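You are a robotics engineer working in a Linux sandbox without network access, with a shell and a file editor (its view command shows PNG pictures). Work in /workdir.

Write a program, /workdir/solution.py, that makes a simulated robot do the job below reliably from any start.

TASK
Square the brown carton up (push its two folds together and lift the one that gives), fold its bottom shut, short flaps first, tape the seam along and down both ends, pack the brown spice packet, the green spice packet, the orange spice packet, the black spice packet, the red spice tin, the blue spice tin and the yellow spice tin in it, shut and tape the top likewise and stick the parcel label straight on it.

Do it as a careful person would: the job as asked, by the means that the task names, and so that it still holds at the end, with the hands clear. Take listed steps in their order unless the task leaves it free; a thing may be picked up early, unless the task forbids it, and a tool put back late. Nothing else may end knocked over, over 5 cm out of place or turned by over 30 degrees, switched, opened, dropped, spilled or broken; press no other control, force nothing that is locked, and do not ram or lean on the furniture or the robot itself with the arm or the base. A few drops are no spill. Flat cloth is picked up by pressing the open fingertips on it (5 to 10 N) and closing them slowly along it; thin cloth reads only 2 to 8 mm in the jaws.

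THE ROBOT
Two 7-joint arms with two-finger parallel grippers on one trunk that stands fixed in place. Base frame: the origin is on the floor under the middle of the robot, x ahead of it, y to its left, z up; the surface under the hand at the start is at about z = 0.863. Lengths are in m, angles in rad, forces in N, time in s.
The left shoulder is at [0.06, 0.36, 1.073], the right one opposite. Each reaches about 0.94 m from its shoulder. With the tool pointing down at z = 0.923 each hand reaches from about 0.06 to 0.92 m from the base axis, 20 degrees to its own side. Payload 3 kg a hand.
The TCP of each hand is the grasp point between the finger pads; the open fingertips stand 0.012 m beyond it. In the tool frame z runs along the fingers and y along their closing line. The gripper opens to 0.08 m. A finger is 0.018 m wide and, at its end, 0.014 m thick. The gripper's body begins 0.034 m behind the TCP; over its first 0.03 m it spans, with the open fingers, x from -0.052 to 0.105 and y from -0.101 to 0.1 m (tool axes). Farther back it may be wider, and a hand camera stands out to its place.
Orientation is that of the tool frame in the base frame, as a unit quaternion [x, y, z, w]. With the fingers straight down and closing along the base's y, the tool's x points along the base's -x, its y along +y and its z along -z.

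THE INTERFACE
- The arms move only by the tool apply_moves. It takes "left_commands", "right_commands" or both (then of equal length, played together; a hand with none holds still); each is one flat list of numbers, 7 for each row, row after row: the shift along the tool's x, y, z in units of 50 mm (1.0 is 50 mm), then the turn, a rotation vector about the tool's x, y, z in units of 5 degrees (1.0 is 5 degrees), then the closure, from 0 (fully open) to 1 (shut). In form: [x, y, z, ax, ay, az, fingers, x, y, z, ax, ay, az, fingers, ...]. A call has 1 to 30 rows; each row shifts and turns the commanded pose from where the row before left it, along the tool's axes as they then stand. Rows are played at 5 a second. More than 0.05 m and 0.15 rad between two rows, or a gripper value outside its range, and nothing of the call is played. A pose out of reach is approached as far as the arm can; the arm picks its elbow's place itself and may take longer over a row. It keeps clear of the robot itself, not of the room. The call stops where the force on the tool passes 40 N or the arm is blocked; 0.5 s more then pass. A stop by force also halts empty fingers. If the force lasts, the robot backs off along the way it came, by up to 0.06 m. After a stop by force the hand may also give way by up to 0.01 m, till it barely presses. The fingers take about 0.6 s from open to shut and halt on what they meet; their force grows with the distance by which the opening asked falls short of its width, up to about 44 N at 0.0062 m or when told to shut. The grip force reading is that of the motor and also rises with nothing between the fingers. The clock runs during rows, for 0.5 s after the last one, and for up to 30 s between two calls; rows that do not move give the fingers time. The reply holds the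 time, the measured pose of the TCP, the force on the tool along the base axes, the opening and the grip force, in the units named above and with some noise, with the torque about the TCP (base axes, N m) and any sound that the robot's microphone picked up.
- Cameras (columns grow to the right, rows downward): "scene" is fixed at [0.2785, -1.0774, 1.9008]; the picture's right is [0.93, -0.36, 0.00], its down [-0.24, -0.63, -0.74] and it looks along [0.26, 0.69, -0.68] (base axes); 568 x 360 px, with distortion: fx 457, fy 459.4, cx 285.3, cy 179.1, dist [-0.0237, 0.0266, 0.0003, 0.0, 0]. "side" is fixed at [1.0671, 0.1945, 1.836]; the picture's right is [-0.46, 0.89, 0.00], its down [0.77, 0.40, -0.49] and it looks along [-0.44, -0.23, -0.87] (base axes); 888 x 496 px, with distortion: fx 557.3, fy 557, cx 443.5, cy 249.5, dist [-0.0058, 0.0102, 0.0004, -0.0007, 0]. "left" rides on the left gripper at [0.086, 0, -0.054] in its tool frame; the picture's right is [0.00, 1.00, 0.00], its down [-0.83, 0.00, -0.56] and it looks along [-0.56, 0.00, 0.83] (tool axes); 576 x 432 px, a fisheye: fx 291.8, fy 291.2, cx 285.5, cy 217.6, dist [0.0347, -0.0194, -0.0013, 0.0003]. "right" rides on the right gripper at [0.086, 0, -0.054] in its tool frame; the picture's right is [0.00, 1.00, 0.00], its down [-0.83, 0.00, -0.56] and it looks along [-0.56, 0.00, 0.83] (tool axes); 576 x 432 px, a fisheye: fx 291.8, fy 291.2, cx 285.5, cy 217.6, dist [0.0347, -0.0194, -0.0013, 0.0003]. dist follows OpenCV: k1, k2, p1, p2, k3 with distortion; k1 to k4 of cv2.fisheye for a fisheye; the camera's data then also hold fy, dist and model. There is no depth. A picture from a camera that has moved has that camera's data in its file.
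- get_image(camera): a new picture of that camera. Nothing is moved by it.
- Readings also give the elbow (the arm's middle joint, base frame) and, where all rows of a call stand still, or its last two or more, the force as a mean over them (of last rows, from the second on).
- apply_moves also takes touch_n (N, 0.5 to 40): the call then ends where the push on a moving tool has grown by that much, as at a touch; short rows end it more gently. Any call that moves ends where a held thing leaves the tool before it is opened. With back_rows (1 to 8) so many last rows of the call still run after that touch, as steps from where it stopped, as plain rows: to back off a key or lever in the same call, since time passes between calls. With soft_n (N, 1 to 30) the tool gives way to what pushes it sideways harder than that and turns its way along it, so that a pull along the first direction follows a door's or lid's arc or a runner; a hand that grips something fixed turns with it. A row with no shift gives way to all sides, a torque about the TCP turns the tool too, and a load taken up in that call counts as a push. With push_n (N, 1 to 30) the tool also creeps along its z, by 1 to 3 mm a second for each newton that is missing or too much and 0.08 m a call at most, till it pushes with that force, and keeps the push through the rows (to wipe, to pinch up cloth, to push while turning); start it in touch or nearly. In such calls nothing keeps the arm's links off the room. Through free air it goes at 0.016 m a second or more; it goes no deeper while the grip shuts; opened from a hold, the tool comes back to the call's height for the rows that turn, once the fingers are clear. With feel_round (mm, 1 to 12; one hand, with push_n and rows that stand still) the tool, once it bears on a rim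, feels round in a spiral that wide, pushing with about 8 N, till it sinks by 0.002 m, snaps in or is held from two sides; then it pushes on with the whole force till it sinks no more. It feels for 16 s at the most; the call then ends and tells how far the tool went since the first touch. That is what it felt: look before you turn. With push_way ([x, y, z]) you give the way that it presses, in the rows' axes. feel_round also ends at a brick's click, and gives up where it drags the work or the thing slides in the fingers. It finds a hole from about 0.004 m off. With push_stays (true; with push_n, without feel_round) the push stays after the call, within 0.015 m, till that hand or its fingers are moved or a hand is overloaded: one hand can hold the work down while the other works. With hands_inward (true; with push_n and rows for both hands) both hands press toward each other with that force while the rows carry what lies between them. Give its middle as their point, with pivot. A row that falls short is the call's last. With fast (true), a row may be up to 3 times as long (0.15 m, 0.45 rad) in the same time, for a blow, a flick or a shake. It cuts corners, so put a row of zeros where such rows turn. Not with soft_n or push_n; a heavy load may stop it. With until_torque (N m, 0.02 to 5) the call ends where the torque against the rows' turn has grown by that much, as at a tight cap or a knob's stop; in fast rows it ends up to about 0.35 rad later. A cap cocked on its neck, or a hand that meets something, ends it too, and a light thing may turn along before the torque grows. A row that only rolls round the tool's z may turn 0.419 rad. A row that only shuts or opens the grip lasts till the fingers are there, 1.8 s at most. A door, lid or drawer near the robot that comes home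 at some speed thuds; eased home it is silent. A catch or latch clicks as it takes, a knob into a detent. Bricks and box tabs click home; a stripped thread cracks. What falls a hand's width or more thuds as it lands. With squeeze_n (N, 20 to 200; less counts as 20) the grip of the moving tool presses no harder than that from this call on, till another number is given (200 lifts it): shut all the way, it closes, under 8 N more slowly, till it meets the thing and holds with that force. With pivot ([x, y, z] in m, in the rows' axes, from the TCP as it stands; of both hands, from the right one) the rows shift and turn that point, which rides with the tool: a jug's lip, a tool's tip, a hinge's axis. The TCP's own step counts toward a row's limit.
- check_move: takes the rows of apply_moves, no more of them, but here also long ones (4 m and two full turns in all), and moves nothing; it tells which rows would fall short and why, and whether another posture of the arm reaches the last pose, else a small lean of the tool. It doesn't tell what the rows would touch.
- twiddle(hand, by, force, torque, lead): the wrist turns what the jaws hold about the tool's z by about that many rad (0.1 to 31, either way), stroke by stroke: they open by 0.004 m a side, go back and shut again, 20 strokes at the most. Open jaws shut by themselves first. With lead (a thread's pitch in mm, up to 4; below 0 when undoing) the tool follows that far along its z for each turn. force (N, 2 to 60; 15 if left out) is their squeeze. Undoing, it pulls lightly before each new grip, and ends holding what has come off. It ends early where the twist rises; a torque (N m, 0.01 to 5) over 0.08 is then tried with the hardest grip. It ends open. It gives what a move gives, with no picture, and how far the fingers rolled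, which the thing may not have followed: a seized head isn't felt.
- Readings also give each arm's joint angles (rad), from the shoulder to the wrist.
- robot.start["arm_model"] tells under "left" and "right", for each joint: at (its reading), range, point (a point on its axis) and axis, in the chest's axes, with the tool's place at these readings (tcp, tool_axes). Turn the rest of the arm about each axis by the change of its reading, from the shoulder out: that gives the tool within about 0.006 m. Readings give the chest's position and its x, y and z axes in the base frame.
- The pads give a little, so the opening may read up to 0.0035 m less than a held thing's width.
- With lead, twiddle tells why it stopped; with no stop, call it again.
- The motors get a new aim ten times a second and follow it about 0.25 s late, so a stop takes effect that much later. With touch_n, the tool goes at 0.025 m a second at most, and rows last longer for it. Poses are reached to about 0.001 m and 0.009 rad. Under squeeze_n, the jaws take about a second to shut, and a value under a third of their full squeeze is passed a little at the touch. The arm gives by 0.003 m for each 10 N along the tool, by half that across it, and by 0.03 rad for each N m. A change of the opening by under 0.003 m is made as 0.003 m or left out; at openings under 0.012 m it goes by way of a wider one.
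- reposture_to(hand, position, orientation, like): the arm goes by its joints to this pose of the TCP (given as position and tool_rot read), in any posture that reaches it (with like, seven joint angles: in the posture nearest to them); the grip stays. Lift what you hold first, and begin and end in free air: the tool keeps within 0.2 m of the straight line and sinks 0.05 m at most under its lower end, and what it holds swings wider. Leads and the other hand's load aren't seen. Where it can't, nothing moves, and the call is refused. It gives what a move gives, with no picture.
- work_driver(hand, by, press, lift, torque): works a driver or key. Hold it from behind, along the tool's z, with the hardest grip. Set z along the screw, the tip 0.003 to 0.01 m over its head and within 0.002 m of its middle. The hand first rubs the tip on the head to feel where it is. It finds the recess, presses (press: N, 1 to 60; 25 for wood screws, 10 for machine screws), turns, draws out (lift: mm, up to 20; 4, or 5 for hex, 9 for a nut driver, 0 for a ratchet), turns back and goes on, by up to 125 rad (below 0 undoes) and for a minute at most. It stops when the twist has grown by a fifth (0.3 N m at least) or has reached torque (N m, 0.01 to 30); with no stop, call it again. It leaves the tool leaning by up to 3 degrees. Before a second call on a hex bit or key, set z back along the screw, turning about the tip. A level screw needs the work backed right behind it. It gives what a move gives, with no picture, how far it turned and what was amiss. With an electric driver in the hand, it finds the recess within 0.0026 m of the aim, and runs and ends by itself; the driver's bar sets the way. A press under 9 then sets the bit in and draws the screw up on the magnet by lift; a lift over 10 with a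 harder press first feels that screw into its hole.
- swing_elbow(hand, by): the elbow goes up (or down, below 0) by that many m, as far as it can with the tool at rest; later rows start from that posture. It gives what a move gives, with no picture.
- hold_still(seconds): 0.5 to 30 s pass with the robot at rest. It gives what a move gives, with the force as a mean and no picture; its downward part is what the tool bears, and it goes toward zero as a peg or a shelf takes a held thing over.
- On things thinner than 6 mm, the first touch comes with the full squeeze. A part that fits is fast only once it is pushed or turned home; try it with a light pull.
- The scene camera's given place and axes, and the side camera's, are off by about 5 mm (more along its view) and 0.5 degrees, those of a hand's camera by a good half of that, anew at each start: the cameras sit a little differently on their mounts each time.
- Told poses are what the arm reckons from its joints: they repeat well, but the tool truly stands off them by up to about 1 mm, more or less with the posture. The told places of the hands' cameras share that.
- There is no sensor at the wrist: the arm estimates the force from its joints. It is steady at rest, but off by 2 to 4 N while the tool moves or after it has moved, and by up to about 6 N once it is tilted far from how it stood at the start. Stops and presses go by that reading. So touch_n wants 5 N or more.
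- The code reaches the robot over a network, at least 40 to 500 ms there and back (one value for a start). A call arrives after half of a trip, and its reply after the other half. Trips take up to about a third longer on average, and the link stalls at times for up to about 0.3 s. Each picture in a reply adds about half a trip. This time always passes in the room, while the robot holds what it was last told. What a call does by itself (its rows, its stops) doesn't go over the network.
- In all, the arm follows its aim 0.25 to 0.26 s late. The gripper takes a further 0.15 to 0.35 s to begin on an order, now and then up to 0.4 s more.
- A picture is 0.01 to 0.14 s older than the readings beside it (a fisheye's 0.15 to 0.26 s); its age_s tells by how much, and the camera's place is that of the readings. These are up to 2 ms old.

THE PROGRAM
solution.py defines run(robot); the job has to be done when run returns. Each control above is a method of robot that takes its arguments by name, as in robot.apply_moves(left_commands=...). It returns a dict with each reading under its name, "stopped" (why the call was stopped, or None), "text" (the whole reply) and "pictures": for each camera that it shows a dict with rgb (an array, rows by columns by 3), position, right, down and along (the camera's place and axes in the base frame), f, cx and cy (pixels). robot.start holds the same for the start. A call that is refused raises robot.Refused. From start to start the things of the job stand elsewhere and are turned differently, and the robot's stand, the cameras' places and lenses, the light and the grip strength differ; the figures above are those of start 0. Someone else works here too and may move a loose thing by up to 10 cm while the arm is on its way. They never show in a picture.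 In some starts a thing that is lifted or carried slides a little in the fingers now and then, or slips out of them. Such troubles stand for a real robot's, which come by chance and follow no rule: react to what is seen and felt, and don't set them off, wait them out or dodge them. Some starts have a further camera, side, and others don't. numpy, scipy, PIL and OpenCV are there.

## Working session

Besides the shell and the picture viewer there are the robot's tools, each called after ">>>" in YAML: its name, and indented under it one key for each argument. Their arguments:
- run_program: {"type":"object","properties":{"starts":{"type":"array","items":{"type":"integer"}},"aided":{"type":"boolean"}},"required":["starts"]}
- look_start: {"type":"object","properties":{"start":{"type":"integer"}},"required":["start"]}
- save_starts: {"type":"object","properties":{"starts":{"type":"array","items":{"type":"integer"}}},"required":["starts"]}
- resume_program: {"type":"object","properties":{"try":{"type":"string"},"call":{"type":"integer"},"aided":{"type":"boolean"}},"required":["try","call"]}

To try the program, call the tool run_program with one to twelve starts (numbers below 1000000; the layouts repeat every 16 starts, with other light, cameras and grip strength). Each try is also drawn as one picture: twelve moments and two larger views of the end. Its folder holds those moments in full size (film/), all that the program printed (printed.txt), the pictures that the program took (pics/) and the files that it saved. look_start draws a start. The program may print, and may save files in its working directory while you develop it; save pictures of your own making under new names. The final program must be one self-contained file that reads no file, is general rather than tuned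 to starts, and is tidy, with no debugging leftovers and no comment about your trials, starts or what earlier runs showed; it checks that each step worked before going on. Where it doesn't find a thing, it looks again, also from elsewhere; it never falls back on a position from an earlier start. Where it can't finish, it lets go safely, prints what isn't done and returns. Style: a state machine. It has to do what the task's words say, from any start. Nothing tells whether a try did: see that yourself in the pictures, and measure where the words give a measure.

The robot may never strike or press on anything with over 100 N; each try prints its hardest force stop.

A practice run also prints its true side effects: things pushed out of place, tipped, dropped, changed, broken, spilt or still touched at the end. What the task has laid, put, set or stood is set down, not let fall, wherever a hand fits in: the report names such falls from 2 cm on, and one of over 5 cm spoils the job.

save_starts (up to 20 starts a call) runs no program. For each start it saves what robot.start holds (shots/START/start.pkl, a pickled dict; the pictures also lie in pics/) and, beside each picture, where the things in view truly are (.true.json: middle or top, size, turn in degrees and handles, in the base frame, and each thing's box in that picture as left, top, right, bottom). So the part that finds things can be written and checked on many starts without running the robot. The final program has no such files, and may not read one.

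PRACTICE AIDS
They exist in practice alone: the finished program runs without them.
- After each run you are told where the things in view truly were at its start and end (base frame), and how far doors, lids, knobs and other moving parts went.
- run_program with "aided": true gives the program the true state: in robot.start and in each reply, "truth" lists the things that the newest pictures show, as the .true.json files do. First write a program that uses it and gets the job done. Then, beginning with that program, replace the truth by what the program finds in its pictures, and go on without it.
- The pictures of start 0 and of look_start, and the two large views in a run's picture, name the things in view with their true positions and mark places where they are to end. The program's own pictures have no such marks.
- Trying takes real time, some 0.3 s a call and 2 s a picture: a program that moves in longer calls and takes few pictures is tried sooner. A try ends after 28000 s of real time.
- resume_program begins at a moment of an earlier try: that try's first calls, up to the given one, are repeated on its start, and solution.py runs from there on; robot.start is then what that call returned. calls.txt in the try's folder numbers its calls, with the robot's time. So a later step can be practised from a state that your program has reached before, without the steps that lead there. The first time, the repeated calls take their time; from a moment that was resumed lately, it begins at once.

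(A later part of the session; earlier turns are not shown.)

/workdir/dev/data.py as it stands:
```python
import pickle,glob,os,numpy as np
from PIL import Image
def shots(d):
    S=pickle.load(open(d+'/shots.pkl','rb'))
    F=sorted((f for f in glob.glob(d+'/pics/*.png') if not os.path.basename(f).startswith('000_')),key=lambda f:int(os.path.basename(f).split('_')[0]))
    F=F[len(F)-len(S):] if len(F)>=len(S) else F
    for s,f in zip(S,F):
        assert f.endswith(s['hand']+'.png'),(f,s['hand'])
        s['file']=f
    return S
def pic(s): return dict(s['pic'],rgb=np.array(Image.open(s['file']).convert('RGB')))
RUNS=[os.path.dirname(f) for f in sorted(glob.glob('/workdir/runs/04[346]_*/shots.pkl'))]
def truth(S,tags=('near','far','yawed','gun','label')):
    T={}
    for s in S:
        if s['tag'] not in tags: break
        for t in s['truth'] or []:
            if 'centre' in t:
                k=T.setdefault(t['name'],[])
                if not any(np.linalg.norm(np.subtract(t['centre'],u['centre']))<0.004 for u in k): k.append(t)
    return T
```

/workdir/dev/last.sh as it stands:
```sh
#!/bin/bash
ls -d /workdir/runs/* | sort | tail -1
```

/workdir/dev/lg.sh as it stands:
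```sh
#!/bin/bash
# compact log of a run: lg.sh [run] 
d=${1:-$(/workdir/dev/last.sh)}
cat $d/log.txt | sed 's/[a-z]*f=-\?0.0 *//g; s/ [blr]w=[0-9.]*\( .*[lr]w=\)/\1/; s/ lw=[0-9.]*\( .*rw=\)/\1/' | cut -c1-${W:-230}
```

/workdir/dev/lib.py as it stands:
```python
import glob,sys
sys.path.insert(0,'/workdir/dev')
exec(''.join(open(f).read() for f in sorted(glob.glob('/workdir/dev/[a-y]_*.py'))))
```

```bash
cd /workdir && sed -n '/^def lab/,/^def run/p' runs/041_start12/solution.py; W=220 dev/lg.sh runs/007_start12 2>/dev/null | head -40; cat runs/007_start12/printed.txt | cut -c1-220 | head -40
```

```text
def lab(tip,f,pitch):
    R=tool(f*cosd(pitch)-Z*sind(pitch),np.cross(Z,f)); return tip-0.012*R[:,2],R
def dl(r): log('   ',r.truth['parcel label'])
def run(robot):
#1  t4 L(0.6287,0.2012,0.9134) F(-1.0,-1.0,-0.6) o0.0500 R(0.5430,-0.2405,0.9125) F(0.1,2.7,-0.9) o0.0500 C(0.602,0.064,0.865) y-101 t0 lw=2.0 
#2  t6 L(0.6289,0.2014,0.8774) F(-1.5,-1.6,-0.9) o0.0500 R(0.5425,-0.2405,0.8781) F(-1.1,0.9,-1.5) o0.0500 C(0.602,0.064,0.865) y-101 t0 lw=2.0 
#3 img scene C(0.602,0.064,0.865) y-101 t0 lw=2.0 
#4  t7 L(0.6275,0.1901,0.8775) F(0.6,11.0,0.2) o0.0500 R(0.5453,-0.2284,0.8778) F(-4.2,-14.3,2.2) o0.0500 C(0.603,0.064,0.865) y-101 t0 lw=2.0 
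#5  t8 L(0.6271,0.1905,0.8794) F(0.7,11.7,-2.7) o0.0500 R(0.5451,-0.2282,0.8791) F(-3.8,-12.1,-0.3) o0.0500 C(0.603,0.064,0.866) y-101 t0 lw=2.0 
#6  t9 L(0.6271,0.1905,0.8827) F(1.4,12.0,-3.1) o0.0500 R(0.5458,-0.2282,0.8828) F(-5.3,-12.4,-1.5) o0.0500 C(0.603,0.064,0.869) y-101 t1 lw=3.5 
#7  t10 L(0.6276,0.1901,0.8853) F(0.8,10.4,-2.7) o0.0500 R(0.5454,-0.2282,0.8853) F(-3.8,-10.3,-1.8) o0.0500 C(0.603,0.064,0.869) y-101 t2 lw=6.4 
#8  t11 L(0.6275,0.1899,0.8851) F(0.6,10.2,-3.2) o0.0500 R(0.5456,-0.2273,0.8966) F(-4.3,-10.0,-1.3) o0.0500 C(0.603,0.064,0.869) y-101 t2 lw=10.2 
#9  t13 L(0.6269,0.1884,0.8803) F(0.7,8.0,-2.7) o0.0500 R(0.5455,-0.2265,0.9168) F(-3.2,-7.8,-1.9) o0.0500 C(0.602,0.062,0.869) y-101 t1 lw=12.8 
#10  t14 L(0.6267,0.1870,0.8785) F(0.9,5.8,-2.7) o0.0500 R(0.5460,-0.2252,0.9371) F(-2.4,-5.0,-1.3) o0.0500 C(0.602,0.060,0.874) y-101 t4 lw=12.8 
#11  t16 L(0.6271,0.1878,0.8782) F(1.5,7.5,-3.6) o0.0500 R(0.5468,-0.2222,0.9503) F(-3.3,-6.4,-0.2) o0.0500 C(0.602,0.062,0.877) y-101 t6 lw=12.8 
#12  t17 L(0.6261,0.1859,0.8781) F(0.4,3.3,-2.5) o0.0500 R(0.5485,-0.2104,0.9685) F(-4.0,-1.9,-1.7) o0.0500 C(0.601,0.058,0.868) y-101 t1 lw=30.7 
#13  t18 L(0.6262,0.1857,0.8777) F(0.4,0.4,-2.3) o0.0500 R(0.5525,-0.1911,0.9909) F(-2.1,-3.4,-1.2) o0.0500 C(0.601,0.057,0.866) y-101 t0 lw=44.1 
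#14  t20 L(0.6262,0.1854,0.8787) F(-0.7,1.0,-2.2) o0.0500 R(0.5567,-0.1689,1.0120) F(-1.9,-2.0,2.9) o0.0500 C(0.601,0.056,0.867) y-101 t1 lw=55.9 
#15  t21 L(0.6260,0.1849,0.8789) F(-0.5,1.2,-2.5) o0.0500 R(0.5604,-0.1519,1.0226) F(-2.6,-0.9,0.5) o0.0500 C(0.601,0.054,0.868) y-100 t1 lw=63.7 
#16 img scene C(0.601,0.054,0.868) y-101 t1 rw=63.7
#17 img left C(0.601,0.054,0.868) y-101 t1 rw=63.7
#18 img right C(0.601,0.054,0.868) y-101 t1 rw=63.7
#19  t22 R(0.5571,-0.1681,1.0118) F(-1.1,-1.1,3.3) o0.0500 C(0.601,0.054,0.867) y-101 t1 rw=57.0  
#20  t24 R(0.5526,-0.1909,0.9916) F(-1.3,-0.7,0.9) o0.0500 C(0.601,0.055,0.867) y-101 t1 rw=46.6  
#21  t25 R(0.5492,-0.2092,0.9689) F(-2.2,-0.6,0.3) o0.0500 C(0.601,0.055,0.867) y-101 t1 rw=36.6  
#22  t26 R(0.5465,-0.2228,0.9430) F(-1.6,0.0,-0.6) o0.0500 C(0.601,0.054,0.867) y-101 t1 rw=27.0  
#23 hold_still t37 L(0.6257,0.1837,0.8792) F(-1.3,-0.9,-1.5) o0.0500 R(0.5464,-0.2231,0.9431) F(-1.4,0.7,-0.5) o0.0500 C(0.601,0.054,0.867) y-101 t1 rw=27.0  
#24 img scene C(0.601,0.054,0.867) y-101 t1 rw=27.0
```

```bash
cd /workdir && cat dev/lay.py && python3 dev/lay.py 0 1 2 3 4 5 6 7 8 9 10 11 12 13 14 15; cat dev/kin.py
```

```text
import sys; sys.path.insert(0,'/workdir/dev')
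from cam import *
import pickle
def mosaic(s,z=0.863,x0=0.15,x1=1.1,y0=-0.8,y1=0.65,res=0.002):
    acc=None
    ims=[]
    for n in ('left','right'):
        c=load(f'shots/{s}/pics/000_{n}.png')
        ims.append((top(c,z,x0,x1,y0,y1,res),c))
    H,W=ims[0][0].shape[:2]
    yy=y1-np.arange(W)*res
    mid=(ims[0][1]['position'][1]+ims[1][1]['position'][1])/2
    im=np.where((yy>mid)[None,:,None],ims[0][0],ims[1][0]).copy()
    o=im.copy()
    for x in np.arange(0.2,1.1,0.1):
        r=int(round((x1-x)/res)); cv2.line(o,(0,r),(W,r),(0,255,255),1); cv2.putText(im,'%.1f'%x,(0,r-2),0,0.4,(255,255,0)); cv2.putText(o,'%.1f'%x,(0,r-2),0,0.4,(255,255,0))
    for y in np.arange(-0.7,0.65,0.1):
        r=int(round((y1-y)/res)); cv2.line(o,(r,0),(r,H),(0,255,255),1); cv2.putText(im,'%.1f'%y,(r+1,H-4),0,0.4,(255,255,0)); cv2.putText(o,'%.1f'%y,(r+1,H-4),0,0.4,(255,255,0))
    im=cv2.addWeighted(im,0.75,o,0.25,0); cv2.putText(im,str(s),(30,30),0,1,(255,0,0),2)
    return im
if __name__=='__main__':
    save('v/m.png',[mosaic(int(s)) for s in sys.argv[1:]],2)
import pickle,numpy as np,math
from scipy.spatial.transform import Rotation as Ro
_s=pickle.load(open('/workdir/shots/12/start.pkl','rb'))
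CH=np.array(_s['chest position'])
def rot(a,t):
    x,y,z=a; c,s=math.cos(t),math.sin(t); C=1-c
    return np.array([[c+x*x*C,x*y*C-z*s,x*z*C+y*s],[y*x*C+z*s,c+y*y*C,y*z*C-x*s],[z*x*C-y*s,z*y*C+x*s,c+z*z*C]])
class Arm:
    def __init__(s,h):
        m=_s['arm_model'][h]; s.at=np.array(m['at']); s.ax=np.array(m['axis']); s.ax/=np.linalg.norm(s.ax,axis=1)[:,None]
        s.pt=np.array(m['point'])+CH; s.tcp=np.array(m['tcp'])+CH; s.R=Ro.from_matrix(np.array(m['tool_axes']).T).as_matrix(); s.rg=np.array(m['range']); s.h=h
    def fk(s,q):
        R=np.eye(3); t=np.zeros(3); P=[];A=[]
        for i in range(7):
            P.append(R@s.pt[i]+t); A.append(R@s.ax[i])
            Q=rot(s.ax[i],q[i]-s.at[i]); t=t+R@(s.pt[i]-Q@s.pt[i]); R=R@Q
        return R@s.tcp+t,R@s.R,np.array(P),np.array(A)
    def ik(s,p,R,q,it=60,pull=0.0):
        q=np.array(q,float); mid=s.rg.mean(1); half=(s.rg[:,1]-s.rg[:,0])/2
        for k in range(it):
            c,C,P,A=s.fk(q); e=np.r_[p-c,0.3*Ro.from_matrix(R@C.T).as_rotvec()]
            if np.linalg.norm(e)<2e-4 and (pull==0 or k>10): return q,True
            J=np.r_[np.cross(A,c-P).T,0.3*A.T]; Ji=J.T@np.linalg.inv(J@J.T+1e-4*np.eye(6))
            d=Ji@e
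            if pull and k<10:
                u=(q-mid)/half; d+=(np.eye(7)-Ji@J)@(-pull*u**7)
            m=np.abs(d).max(); q=np.clip(q+d*min(1,0.4/max(m,1e-9)),s.rg[:,0],s.rg[:,1])
        return q,np.linalg.norm(e)<1e-3
    def margin(s,q): return np.minimum(q-s.rg[:,0],s.rg[:,1]-q).min()
    def sols(s,p,R,n=40,seed=0):
        g=np.random.default_rng(seed); o=[]
        for _ in range(n):
            q,ok=s.ik(p,R,g.uniform(s.rg[:,0],s.rg[:,1]),pull=0.3)
            if ok: o.append(q)
        return sorted(o,key=lambda q:-s.margin(q))
    def show(s,q):
        c,C,P,A=s.fk(q); return 'q=%s m=%.2f elb=%s wr=%s'%(np.round(q,2).tolist(),s.margin(q),np.round(P[3],2).tolist(),np.round(P[4],2).tolist())
ARM={h:Arm(h) for h in('left','right')}
def follow(h,poses,q,pull=0.2):
    a=ARM[h]; o=[]
    for p,R in poses:
        q,ok=a.ik(np.array(p,float),R,q,pull=pull); o.append((q,ok))
    return o
def balls(h,q):
    "spheres (centre, radius) covering the arm"
    c,C,P,A=ARM[h].fk(q); o=[]
    def seg(p,q,r,n): o.extend((p+(q-p)*t,r) for t in np.linspace(0,1,n))
    seg(P[1]-[0,0,0.25],P[1],0.07,3); seg(P[1],P[2],0.065,5); seg(P[2],P[3],0.065,2)
    f=P[4]-A[4]*np.dot(P[4]-P[3],A[4]); seg(P[3],f,0.062,2); seg(f,P[4],0.058,7)
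    w=c-0.207*C[:,2]; seg(P[4],w,0.058,2); seg(w-0.04*C[:,2],c-0.12*C[:,2],0.047,4)
    seg(c+C@[0,-0.075,-0.068],c+C@[0,0.075,-0.068],0.033,5); o.append((c+C@[0.09,0,-0.066],0.026)); o.append((c+C@[-0.04,0,-0.063],0.024)); o.append((c+C@[0,0,-0.01],0.02))
    return np.array([x[0] for x in o]),np.array([x[1] for x in o])
def gap(a,b): return (np.linalg.norm(a[0][:,None]-b[0][None],axis=2)-a[1][:,None]-b[1][None]).min()
```

View /workdir/v/m.png

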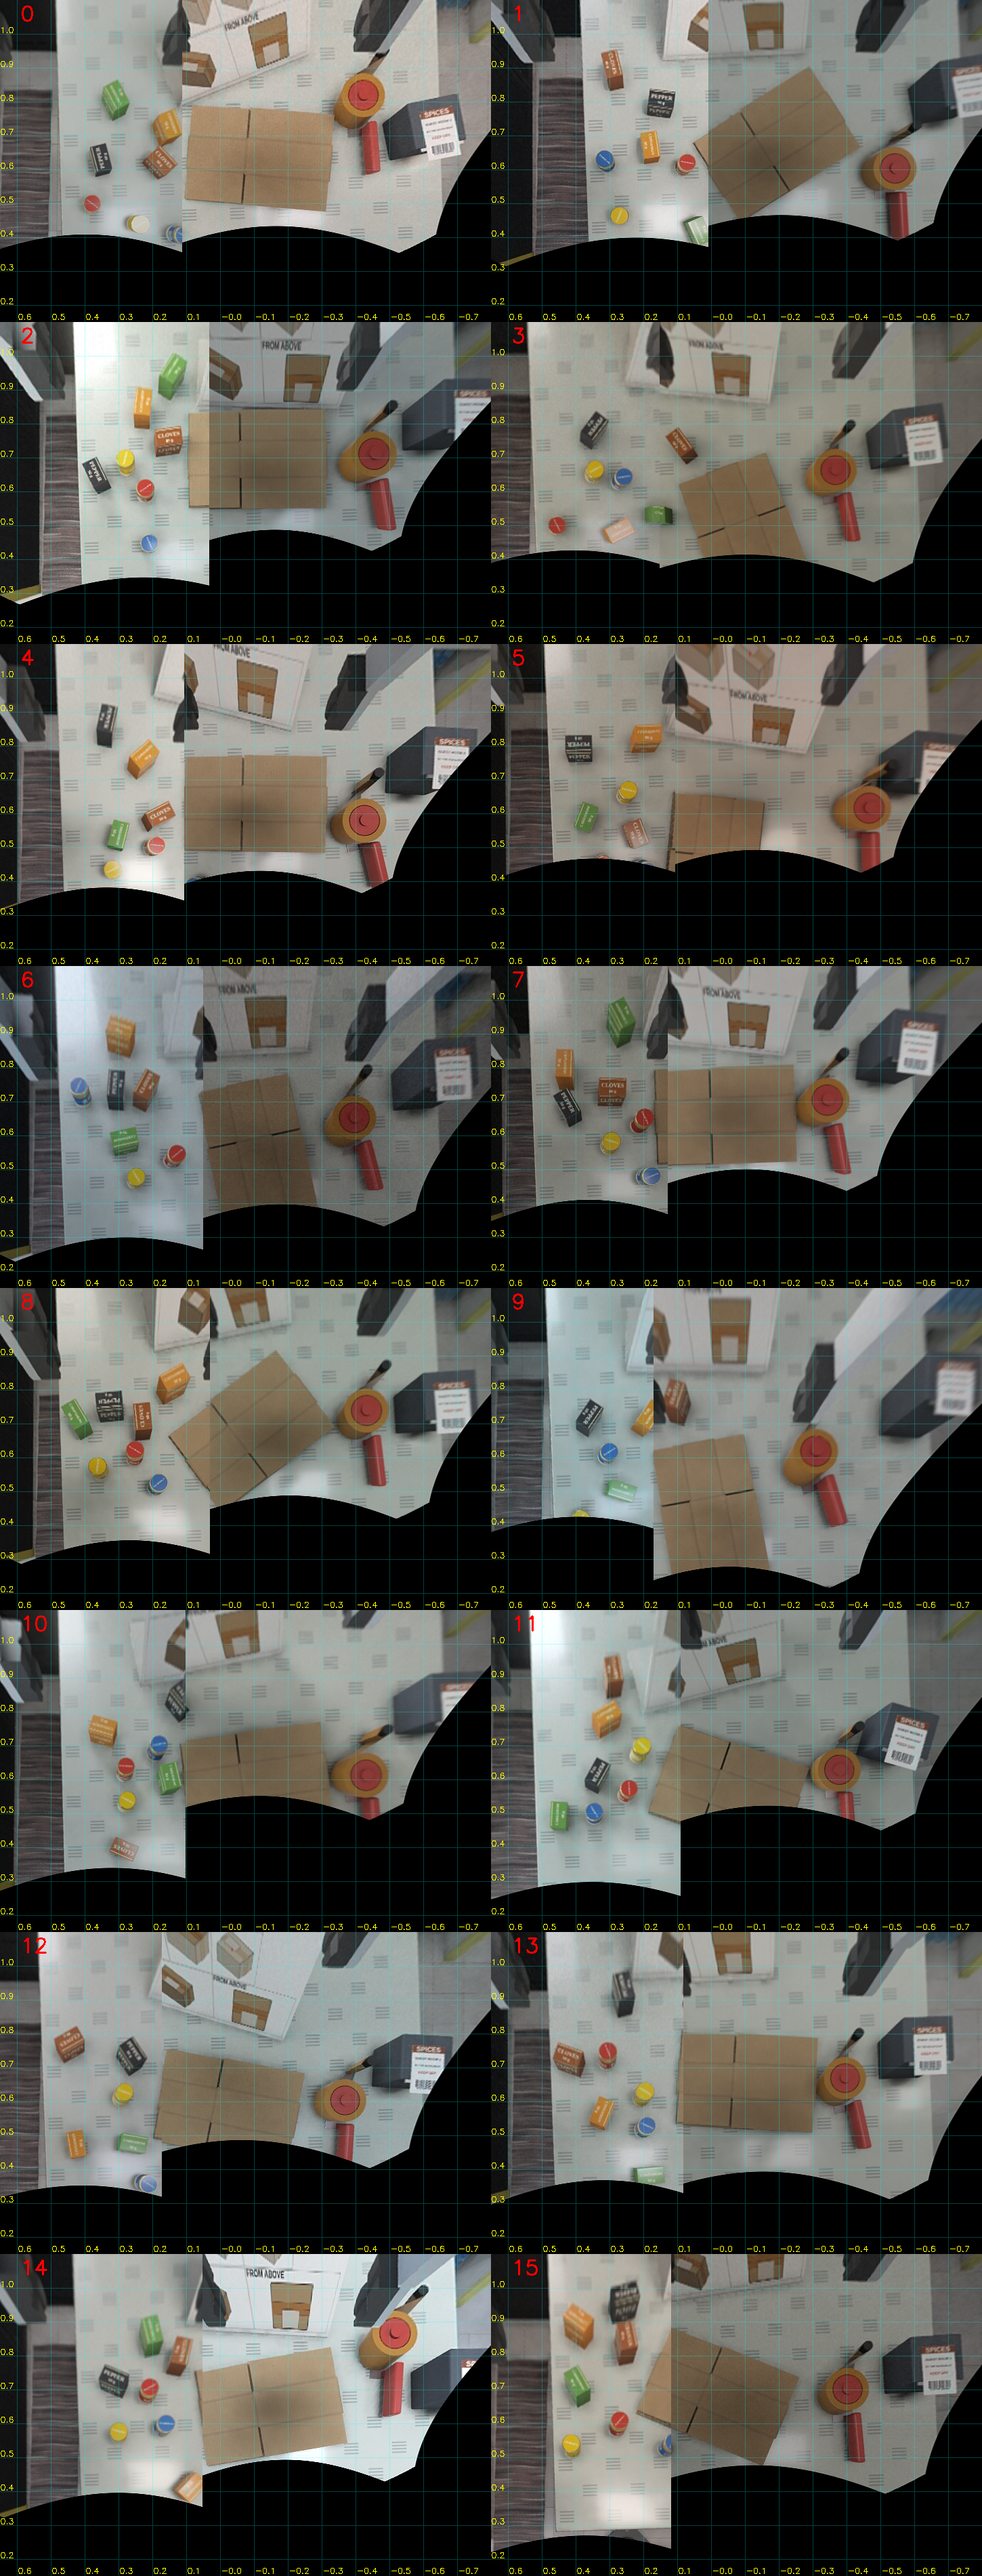

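```bash
cd /workdir && cat v/t2.py; ls runs/046_start37 runs/046_start37/pics; cat runs/008_start12/printed.txt | cut -c1-200 | head -40; cat runs/010_start12/printed.txt | cut -c1-200 | head -20
```

```text
exec(open('/workdir/dev/lib.py').read())
import data,time,cam
def err(p,c,yaw,per=360): return '(%3.0f,%3.0f,%s)'%((p[0]-c[0])*1e3,(p[1]-c[1])*1e3,'%4.1f'%wrap(p[2]-yaw,0,per) if yaw is not None else '')
ALL=np.ones(AREA.shape[:2],bool)
for d in data.RUNS:
    S=data.shots(d); T=data.truth(S); V=[View(data.pic(s),0.08) for s in S if s['tag'] in('near','far')]
    t0=time.time(); o=d[-2:]
    p,a=search(V,SHAPES['flat'],range(0,180,6),ALL,1); c=T['brown carton'][0]; o+=' flat%s%.2f'%(err(p,np.array(c['centre'])+0.085*turn(Z,c['yaw'])@X,c['yaw'],180),a)
    p,a=search(V,SHAPES['gun'],range(0,360,10),ALL)
    if 'red tape gun' in T: c=T['red tape gun'][0]; o+=' gun%s%.2f'%(err(p,np.array(c['centre'])-turn(Z,c['yaw'])@[0.097,0.017,0],c['yaw']),a)
    c=T['parcel label'][0]
    p,a=search(V,[('dark',SHAPES['feeder'][0][1]+0.026*X)]+SHAPES['label'],range(-45,46,10),ALL); o+=' lab%s%.2f'%(err(p,c['centre'],c['yaw']+90),a)
    p,a=search(V,SHAPES['leaflet'],range(-40,41,5),ALL); o+=' leaf(%.3f,%.3f,%.0f)%.2f'%(*p,a)
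    o+='\n    '
    for n in ITEMS:
        p,a=search(V,SHAPES[n],[0] if n in TINS else range(0,180,20),ALL)
        c=min(T['spice tin' if n in TINS else 'spice packet'],key=lambda t:np.hypot(*(p[:2]-t['centre'][:2])))
        o+=' %s%s%.2f'%(n[:3],err(p,c['centre'],None if n in TINS else c['yaw'],180),a)
    print(o,'%.0fs'%(time.time()-t0))
runs/046_start37:
calls.txt
film
film.png
log.txt
pics
printed.txt
shots.pkl
solution.py

runs/046_start37/pics:
000_left.json
000_left.png
000_right.json
000_right.png
000_scene.json
000_scene.png
000_side.json
000_side.png
002_left.json
002_left.png
003_right.json
003_right.png
006_left.json
006_left.png
007_right.json
007_right.png
009_left.json
009_left.png
010_right.json
010_right.png
013_right.json
013_right.png
015_right.json
015_right.png
018_left.json
018_left.png
020_left.json
020_left.png
```

```bash
cd /workdir && W=200 dev/lg.sh runs/008_start12 | head -40; W=200 dev/lg.sh runs/010_start12| head -20; W=200 dev/lg.sh runs/012_start12 | head -40
```

```text
#1  t22 L(0.6260,0.1818,0.8836) F(-0.6,0.5,-2.1) o0.0500 R(0.5623,-0.1448,1.0194) F(-1.0,-1.6,-0.4) o0.0500 C(0.600,0.051,0.870) y-101 t2 rw=69.0  
   phi 70
#2  t23 L(0.6256,0.1789,0.8993) F(0.4,0.5,-2.5) o0.0500 R(0.5652,-0.1284,1.0255) F(-1.8,-0.6,-0.9) o0.0500 C(0.600,0.048,0.879) y-101 t7 rw=80.0  
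   phi 80
#3  t25 L(0.6239,0.1755,0.9143) F(-0.5,-0.9,-2.8) o0.0500 R(0.5686,-0.1118,1.0307) F(-0.9,-0.7,-1.8) o0.0500 C(0.599,0.045,0.886) y-101 t10 rw=90.6  
   phi 90
#4  t26 L(0.6238,0.1699,0.9294) F(-0.9,-0.2,-3.4) o0.0500 R(0.5721,-0.0946,1.0344) F(-1.7,-0.3,-1.2) o0.0500 C(0.598,0.041,0.895) y-101 t14 rw=101.3  
   phi 100
#5 img scene C(0.598,0.041,0.895) y-101 t14 rw=101.4
#6  t28 L(0.6242,0.1753,0.9142) F(-1.5,-2.5,-2.5) o0.0500 R(0.5684,-0.1116,1.0309) F(-2.0,1.9,-1.8) o0.0500 C(0.598,0.045,0.887) y-101 t10 rw=90.7  
   phi 90
#7  t29 L(0.6254,0.1789,0.8991) F(0.0,-0.4,-2.6) o0.0500 R(0.5656,-0.1282,1.0257) F(-2.5,1.7,-2.2) o0.0500 C(0.600,0.047,0.877) y-101 t6 rw=80.0  
   phi 80
#8  t30 L(0.6249,0.1816,0.8844) F(0.6,-0.7,-1.2) o0.0500 R(0.5622,-0.1447,1.0193) F(-1.6,1.8,0.1) o0.0500 C(0.601,0.051,0.865) y-101 t0 rw=66.6  
   phi 70
#9  t32 L(0.6256,0.1823,0.8796) F(0.5,-0.9,-1.5) o0.0500 R(0.5589,-0.1627,1.0100) F(-0.9,1.0,-0.9) o0.0500 C(0.601,0.051,0.865) y-101 t0 rw=59.6  
   phi 60
#10  t33 L(0.6253,0.1830,0.8787) F(-0.7,-0.9,-1.1) o0.0500 R(0.5542,-0.1834,0.9935) F(-1.2,0.7,-0.5) o0.0500 C(0.601,0.054,0.865) y-101 t0 rw=49.7  
   phi 50
#11  t34 L(0.6252,0.1822,0.8779) F(-0.9,-1.4,-1.4) o0.0500 R(0.5507,-0.2038,0.9721) F(-2.1,2.5,-0.8) o0.0500 C(0.601,0.054,0.865) y-101 t0 rw=39.1  
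   phi 40
#12  t37 L(0.6259,0.1808,0.8841) F(-0.7,-1.3,-3.9) o0.0500 R(0.5624,-0.1442,1.0192) F(-0.2,-0.1,-2.3) o0.0500 C(0.601,0.049,0.869) y-101 t2 rw=69.6  
   phi 70
#13  t40 L(0.6235,0.1710,0.9297) F(0.0,1.1,-2.5) o0.0500 R(0.5725,-0.0954,1.0335) F(-1.8,-3.0,-0.8) o0.0500 C(0.598,0.036,0.866) y-101 t1 rw=90.1  
   phi 100
#14 img scene C(0.598,0.036,0.866) y-101 t1 rw=90.2
#15  t42 L(0.6219,0.1624,0.9516) F(0.1,2.9,-2.6) o0.0500 R(0.5778,-0.0686,1.0358) F(-2.6,-2.7,0.8) o0.0500 C(0.588,-0.010,0.883) y-102 t9 rw=122.7  
   phi 115
#16  t44 L(0.6210,0.1554,0.9736) F(1.9,9.5,-0.9) o0.0500 R(0.5829,-0.0464,1.0315) F(-2.9,-11.7,1.0) o0.0500 C(0.590,0.000,0.901) y-101 t18 rw=135.0  
   phi 130
#17 img scene C(0.590,0.000,0.901) y-101 t18 rw=135.0
#18  t45 L(0.6206,0.1579,0.9591) F(-0.6,0.4,0.5) o0.0500 R(0.5790,-0.0590,1.0338) F(0.0,-2.3,-2.1) o0.0500 C(0.587,-0.006,0.894) y-101 t14 rw=129.5  
   phi 120
#19  t47 L(0.6220,0.1647,0.9443) F(-0.5,-1.4,-1.2) o0.0500 R(0.5759,-0.0756,1.0399) F(-0.4,3.2,7.2) o0.0500 C(0.588,-0.003,0.879) y-101 t7 rw=115.9  
   phi 110
#20  t48 L(0.6234,0.1701,0.9303) F(-1.2,-2.4,-0.2) o0.0500 R(0.5726,-0.0917,1.0442) F(-1.5,5.3,17.6) o0.0500 C(0.588,-0.003,0.865) y-101 t0 rw=103.4  
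   phi 100
#21 img scene C(0.588,-0.003,0.865) y-101 t0 rw=103.4
#22  t50 L(0.6239,0.1752,0.9148) F(-1.6,-2.2,-0.7) o0.0500 R(0.5693,-0.1078,1.0470) F(-2.7,5.4,26.4) o0.0500 C(0.588,-0.003,0.865) y-101 t0 rw=97.8  
   phi 90
#1 img right C(0.591,0.000,0.865) y-101 t0 rw=89.8
#2  t74 R(0.5675,-0.1279,1.0572) F(-1.1,3.2,-1.4) o0.0500 C(0.591,0.000,0.865) y-101 t0 bbf=0.1 btf=0.1 rw=79.9  
#3  t75 R(0.5677,-0.1282,1.0675) F(-0.8,2.0,-0.8) o0.0500 C(0.591,0.000,0.865) y-101 t0 bbf=0.1 btf=0.1 rw=76.2  
#4  t76 R(0.5675,-0.1281,1.0775) F(-1.1,1.8,-1.2) o0.0500 C(0.591,0.000,0.865) y-101 t0 bbf=0.1 btf=0.1 rw=76.2  
#5  t78 R(0.5672,-0.1282,1.1378) F(-0.4,2.3,-1.3) o0.0500 C(0.591,0.000,0.865) y-101 t0 bbf=0.1 btf=0.1 rw=76.2  
#6 hold_still t88 L(0.6251,0.1792,0.8965) F(-0.5,-3.3,-1.9) o0.0500 R(0.5671,-0.1281,1.1373) F(-0.4,2.5,-1.2) o0.0500 C(0.591,0.000,0.865) y-101 t0 bbf=0.1 btf=0.1 rw=76.2  
#7 hold_still t99 L(0.6251,0.1792,0.8965) F(-0.6,-3.2,-1.9) o0.0500 R(0.5671,-0.1281,1.1373) F(-0.4,2.6,-1.2) o0.0500 C(0.591,0.000,0.865) y-101 t0 bbf=0.1 btf=0.1 rw=76.2  
#8 hold_still t110 L(0.6251,0.1792,0.8965) F(-0.6,-3.3,-1.8) o0.0500 R(0.5671,-0.1281,1.1373) F(-0.5,2.5,-1.3) o0.0500 C(0.591,0.000,0.865) y-101 t0 bbf=0.1 btf=0.1 rw=76.2  
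#9 img scene C(0.591,0.000,0.865) y-101 t0 bbf=0.1 btf=0.1 rw=76.2
#1  t112 L(0.6294,0.1990,1.0964) F(0.1,-3.0,-2.1) o0.0500 C(0.591,0.000,0.865) y-101 t0 bbf=0.1 btf=0.1 rw=76.2  
#2  t114 L(0.4758,0.1688,1.2029) F(-0.2,-1.2,-1.5) o0.0801 R(0.4108,-0.1681,1.2033) F(-1.1,3.0,-1.5) o0.0801 C(0.591,0.000,0.865) y-101 t0 bbf=0.1 btf=0.1 rw=76.2  
#3  t117 L(0.4725,0.1482,1.2031) F(0.0,-1.6,-1.5) o0.0801 R(0.4137,-0.1480,1.2032) F(-0.6,0.5,-1.4) o0.0801 C(0.591,0.000,0.865) y-101 t0 bbf=0.1 btf=0.1 rw=76.2  
#4  t119 L(0.4464,0.1224,1.0835) F(0.3,-0.2,0.1) o0.0801 R(0.4008,-0.1152,1.0829) F(-0.5,1.6,0.1) o0.0801 C(0.591,0.000,0.865) y-101 t0 bbf=0.1 fbf=0.1 rw=76.2  
[0.03, -0.595, 0.576, 2.852, -0.117, 0.077, -2.573] [0.342, -0.632, 0.408, 2.777, -0.731, 0.569, -1.658]
#5  t120 L(0.4508,0.1224,1.0037) F(0.4,-1.4,0.1) o0.0801 R(0.4053,-0.1159,1.0032) F(0.2,1.7,-0.5) o0.0801 C(0.591,0.000,0.865) y-101 t0 bbf=0.1 fbf=0.1 rw=76.2  
[-0.405, -0.476, 1.016, 2.897, -0.173, -0.213, -2.436] [0.093, -0.485, 0.62, 2.81, -1.004, 0.391, -1.339]
#6 img scene C(0.591,0.000,0.865) y-101 t0 bbf=0.1 fbf=0.1 rw=76.2
#7 img left C(0.591,0.000,0.865) y-101 t0 bbf=0.1 fbf=0.1 rw=76.2
#8  t122 L(0.4855,0.1147,0.9832) F(0.6,-1.0,1.2) o0.0801 R(0.4399,-0.1231,0.9832) F(0.3,1.6,-1.7) o0.0801 C(0.591,0.000,0.865) y-101 t0 bbf=0.1 fbf=0.1 rw=76.2  
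[-0.787, -0.419, 1.353, 2.798, -0.178, -0.29, -2.44] [-0.087, -0.346, 0.696, 2.724, -1.241, 0.353, -1.183]
#9  t125 L(0.4908,0.1433,0.9863) F(0.4,-0.4,0.5) o0.0032 R(0.4452,-0.0953,0.9865) F(0.0,1.9,-0.5) o0.0032 C(0.592,0.000,0.865) y-102 t0 bbf=0.1 fbf=1.0 lbf=1.2 rbf=-0.7 rw=89.8  
#10  t126 L(0.4908,0.1433,0.9863) F(0.3,-0.5,0.7) o0.0032 R(0.4452,-0.0953,0.9865) F(0.0,1.7,-0.7) o0.0032 C(0.592,0.000,0.865) y-102 t0 bbf=0.1 fbf=1.0 lbf=1.2 rbf=-0.7 rw=89.9  
#11 img scene C(0.592,0.000,0.865) y-102 t0 bbf=0.1 fbf=1.0 lbf=1.2 rbf=-0.7 rw=89.9
#12 img left C(0.592,0.000,0.865) y-102 t0 bbf=0.1 fbf=1.0 lbf=1.2 rbf=-0.7 rw=89.9
#13  t128 L(0.4913,0.1436,1.0168) F(0.7,1.4,-0.1) o0.0032 R(0.4452,-0.0947,1.0162) F(-0.2,0.8,-1.6) o0.0032 C(0.592,0.000,0.894) y-102 t0 bbf=0.1 fbf=1.0 lbf=1.2 rbf=-0.6 rw=90.1  
[-0.482, -0.384, 0.937, 2.819, -0.295, -0.209, -2.478] [0.012, -0.36, 0.661, 2.667, -1.031, 0.431, -1.36]
#14 img scene C(0.592,0.000,0.894) y-102 t0 bbf=0.1 fbf=1.0 lbf=1.2 rbf=-0.6 rw=90.1
#15  t130 L(0.4859,0.1226,1.1263) F(-0.2,-0.7,-1.3) o0.0032 R(0.4545,-0.1185,1.1255) F(-0.1,-0.4,-0.1) o0.0032 C(0.518,-0.005,0.957) y-98 t30 bbf=0.1 fbf=1.0 lbf=1.2 rbf=-0.9 rw=90.2  
[0.176, -0.363, 0.333, 2.361, 0.028, 0.885, -2.78] [0.468, -0.405, 0.124, 2.407, -0.148, 0.942, -2.353]
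#16 img scene C(0.519,-0.005,0.957) y-98 t30 bbf=0.1 fbf=1.0 lbf=1.2 rbf=-0.9 rw=90.1
#17  t132 L(0.5053,0.1036,1.1761) F(-1.3,0.0,-3.0) o0.0032 R(0.4905,-0.1391,1.1752) F(-0.5,0.4,-3.0) o0.0032 C(0.456,-0.015,1.005) y-94 t60 bbf=0.1 fbf=1.0 lbf=1.2 rbf=-0.8 rw=89.9  
[0.169, 0.007, 0.312, 1.754, 0.099, 1.621, -2.731] [0.466, -0.098, -0.042, 1.88, 0.119, 1.588, -2.665]
#18 img scene C(0.456,-0.015,1.005) y-94 t60 bbf=0.1 fbf=1.0 lbf=1.2 rbf=-0.8 rw=89.9
#19  t135 L(0.5334,0.0917,1.1499) F(-1.1,-1.3,-2.6) o0.0032 R(0.5342,-0.1515,1.1491) F(-2.2,0.7,-1.3) o0.0032 C(0.413,-0.030,1.022) y-90 t90 bbf=0.1 fbf=1.0 lbf=1.3 rbf=-0.9 rw=89.8  
[0.168, 0.485, 0.309, 1.227, 0.23, 2.142, -2.592] [0.365, 0.391, -0.079, 1.339, 0.276, 2.155, -2.798]
#20 img scene C(0.413,-0.030,1.022) y-90 t90 bbf=0.1 fbf=1.0 lbf=1.3 rbf=-0.8 rw=89.8
#21  t136 L(0.5339,0.0913,1.1288) F(-1.7,-2.1,1.7) o0.0032 R(0.5347,-0.1517,1.1272) F(-1.3,0.1,0.7) o0.0032 C(0.413,-0.031,1.001) y-90 t90 bbf=0.1 fbf=1.0 lbf=1.0 rbf=-0.5 rw=89.8  
#22 img scene C(0.413,-0.031,1.001) y-90 t90 bbf=0.1 fbf=1.0 lbf=1.0 rbf=-0.5 rw=89.8
#23 img left C(0.413,-0.031,1.001) y-90 t90 bbf=0.1 fbf=1.0 lbf=1.0 rbf=-0.5 rw=89.8
{'name': 'brown carton', 'centre': [0.413, -0.031, 1.001], 'size': [0.24, 0.101, 0.004], 'yaw': -90.0, 'tilt': 90, 'foot_top_z': [0.949, 1.053]}
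{'name': 'brown carton left wall', 'centre': [0.499, 0.091, 0.999], 'axis': [0.0, 0.01, 1.0], 'pivot': [0.584, 0.089, 0.999], 'now': 89.8}
{'name': 'brown carton left top flap', 'centre': [0.698, 0.083, 0.95], 'handles': [[0.732, 0.077, 0.95]], 'axis': [0.04, 0.23, -0.97], 'pivot': [0.655, 0.091, 0.95], 'now': 0.0}
{'name': 'brown carton left bottom flap', 'centre': [0.499, 0.091, 1.089], 'handles': [[0.527, 0.091, 1.124]], 'axis': [1.0, 0.0, 0.0], 'pivot': [0.499, 0.092, 1.046], 'now': 1.0}
{'name': 'brown carton back wall', 'centre': [0.587, -0.03, 1.023], 'axis': [0.0, 0.01, 1.0], 'pivot': [0.585, -0.15, 1.024], 'now': 90.2}
{'name': 'brown carton back top flap', 'centre': [0.675, -0.057, 1.034], 'handles': [[0.71, -0.063, 1.033]], 'axis': [0.18, 0.98, 0.0], 'pivot': [0.633, -0.049, 1.034], 'now': 0.1}
{'name': 'brown carton back bottom flap', 'centre': [0.586, -0.03, 1.095], 'handles': [[0.586, -0.068, 1.13]], 'axis': [0.0, -1.0, 0.01], 'pivot': [0.586, -0.03, 1.051], 'now': 0.1}
{'name': 'brown carton right wall', 'centre': [0.5, -0.153, 1.002], 'axis': [0.0, 0.01, 1.0], 'pivot': [0.415, -0.151, 1.002], 'now': 89.8}
{'name': 'brown carton right bottom flap', 'centre': [0.5, -0.152, 1.092], 'handles': [[0.472, -0.152, 1.127]], 'axis': [-1.0, 0.0, 0.0], 'pivot': [0.5, -0.152, 1.049], 'now': -0.5}
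{'name': 'brown carton front bottom flap', 'centre': [0.413, -0.03, 1.095], 'handles': [[0.414, 0.01, 1.129]], 'axis': [0.0, 1.0, -0.01], 'pivot': [0.413, -0.03, 1.051], 'now': 1.0}
```

```bash
cd /workdir && ls runs/008_start12 runs/010_start12 runs/012_start12; cat runs/010_start12/calls.txt | head -60 | cut -c1-150; sed -n '/^def run/,$p' runs/046_start37/solution.py
```

```text
runs/008_start12:
calls.txt
film
film.png
log.txt
pics
printed.txt
solution.py

runs/010_start12:
calls.txt
film
film.png
log.txt
pics
printed.txt
solution.py

runs/012_start12:
calls.txt
film
film.png
log.txt
pics
printed.txt
solution.py
1 4.2 s apply_moves
2 5.5 s apply_moves
3 5.6 s get_image
4 7.2 s apply_moves
5 8.2 s apply_moves
6 9.2 s apply_moves
7 10.1 s apply_moves
8 11.3 s apply_moves
9 12.9 s apply_moves
10 14.4 s apply_moves
11 15.6 s apply_moves
12 16.8 s apply_moves
13 18.1 s apply_moves
14 19.5 s apply_moves
15 20.6 s apply_moves
16 20.7 s get_image
17 21.9 s apply_moves
18 23.3 s apply_moves
19 24.7 s apply_moves
20 26.0 s apply_moves
21 26.1 s get_image
22 27.5 s apply_moves
23 28.9 s apply_moves
24 30.2 s apply_moves
25 31.6 s apply_moves
26 33.0 s apply_moves
27 34.3 s apply_moves
28 37.3 s apply_moves
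29 40.3 s apply_moves
30 40.3 s get_image
31 42.1 s apply_moves
32 43.9 s apply_moves
33 44.0 s get_image
34 45.4 s apply_moves
35 46.8 s apply_moves
36 48.1 s apply_moves
37 48.2 s get_image
38 49.6 s apply_moves
39 50.6 s apply_moves
40 51.9 s apply_moves
41 72.5 s hold_still
42 72.6 s get_image
43 72.7 s get_image
44 73.9 s apply_moves
45 75.0 s apply_moves
46 76.2 s apply_moves
47 78.0 s apply_moves
48 88.5 s hold_still
49 99.1 s hold_still
50 109.7 s hold_still
51 109.7 s get_image
def run(robot):
    r=Log(robot); j=Job(r); A=j.arms; r.abort=False; r.quiet=True
    r.brief=lambda:''
    def shoot(h,tag): r.tag=tag; r.get_image(camera=h)
    A.travel(left=[view([0.40,0.24,1.33],20)],right=[view([0.40,-0.28,1.33],20)])
    for h in HANDS: shoot(h,'near')
    T=list(r.now); g=r.truth['red tape gun']; l=np.array(r.truth['parcel label']['centre'])
    A.travel(left=[view([0.62,0.2,1.27],25)],right=[view([0.58,-0.36,1.27],20)])
    for h in HANDS: shoot(h,'far')
    A.travel(left=[view([0.55,0.36,1.27],25,-100)],right=[view([0.55,-0.42,1.27],25,100)]); joints(A)
    for h in HANDS: shoot(h,'yawed')
    P=[t for t in r.now if 'spice' in t['name'] and t['centre'][0]<0.75][:2]
    G=turn(Z,g['yaw']); o=np.array(g['centre'])-G@[0.097,0.017,0]
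    A.travel(right=[(o+G@GRIP+0.15*Z,G@down(0,13),0.05)]); shoot('right','gun')
    A.travel(right=[(l+[-0.06,0,0.12],down(),0.08)]); shoot('right','label')
    for t in P:
        p=np.array([*t['centre'][:2],TABLE+0.038]); R=down(0 if 'tin' in t['name'] else wrap(t['yaw'],-30,180))
        A.travel(left=[(p+0.12*Z,R,0.07)]); shoot('left','item')
```

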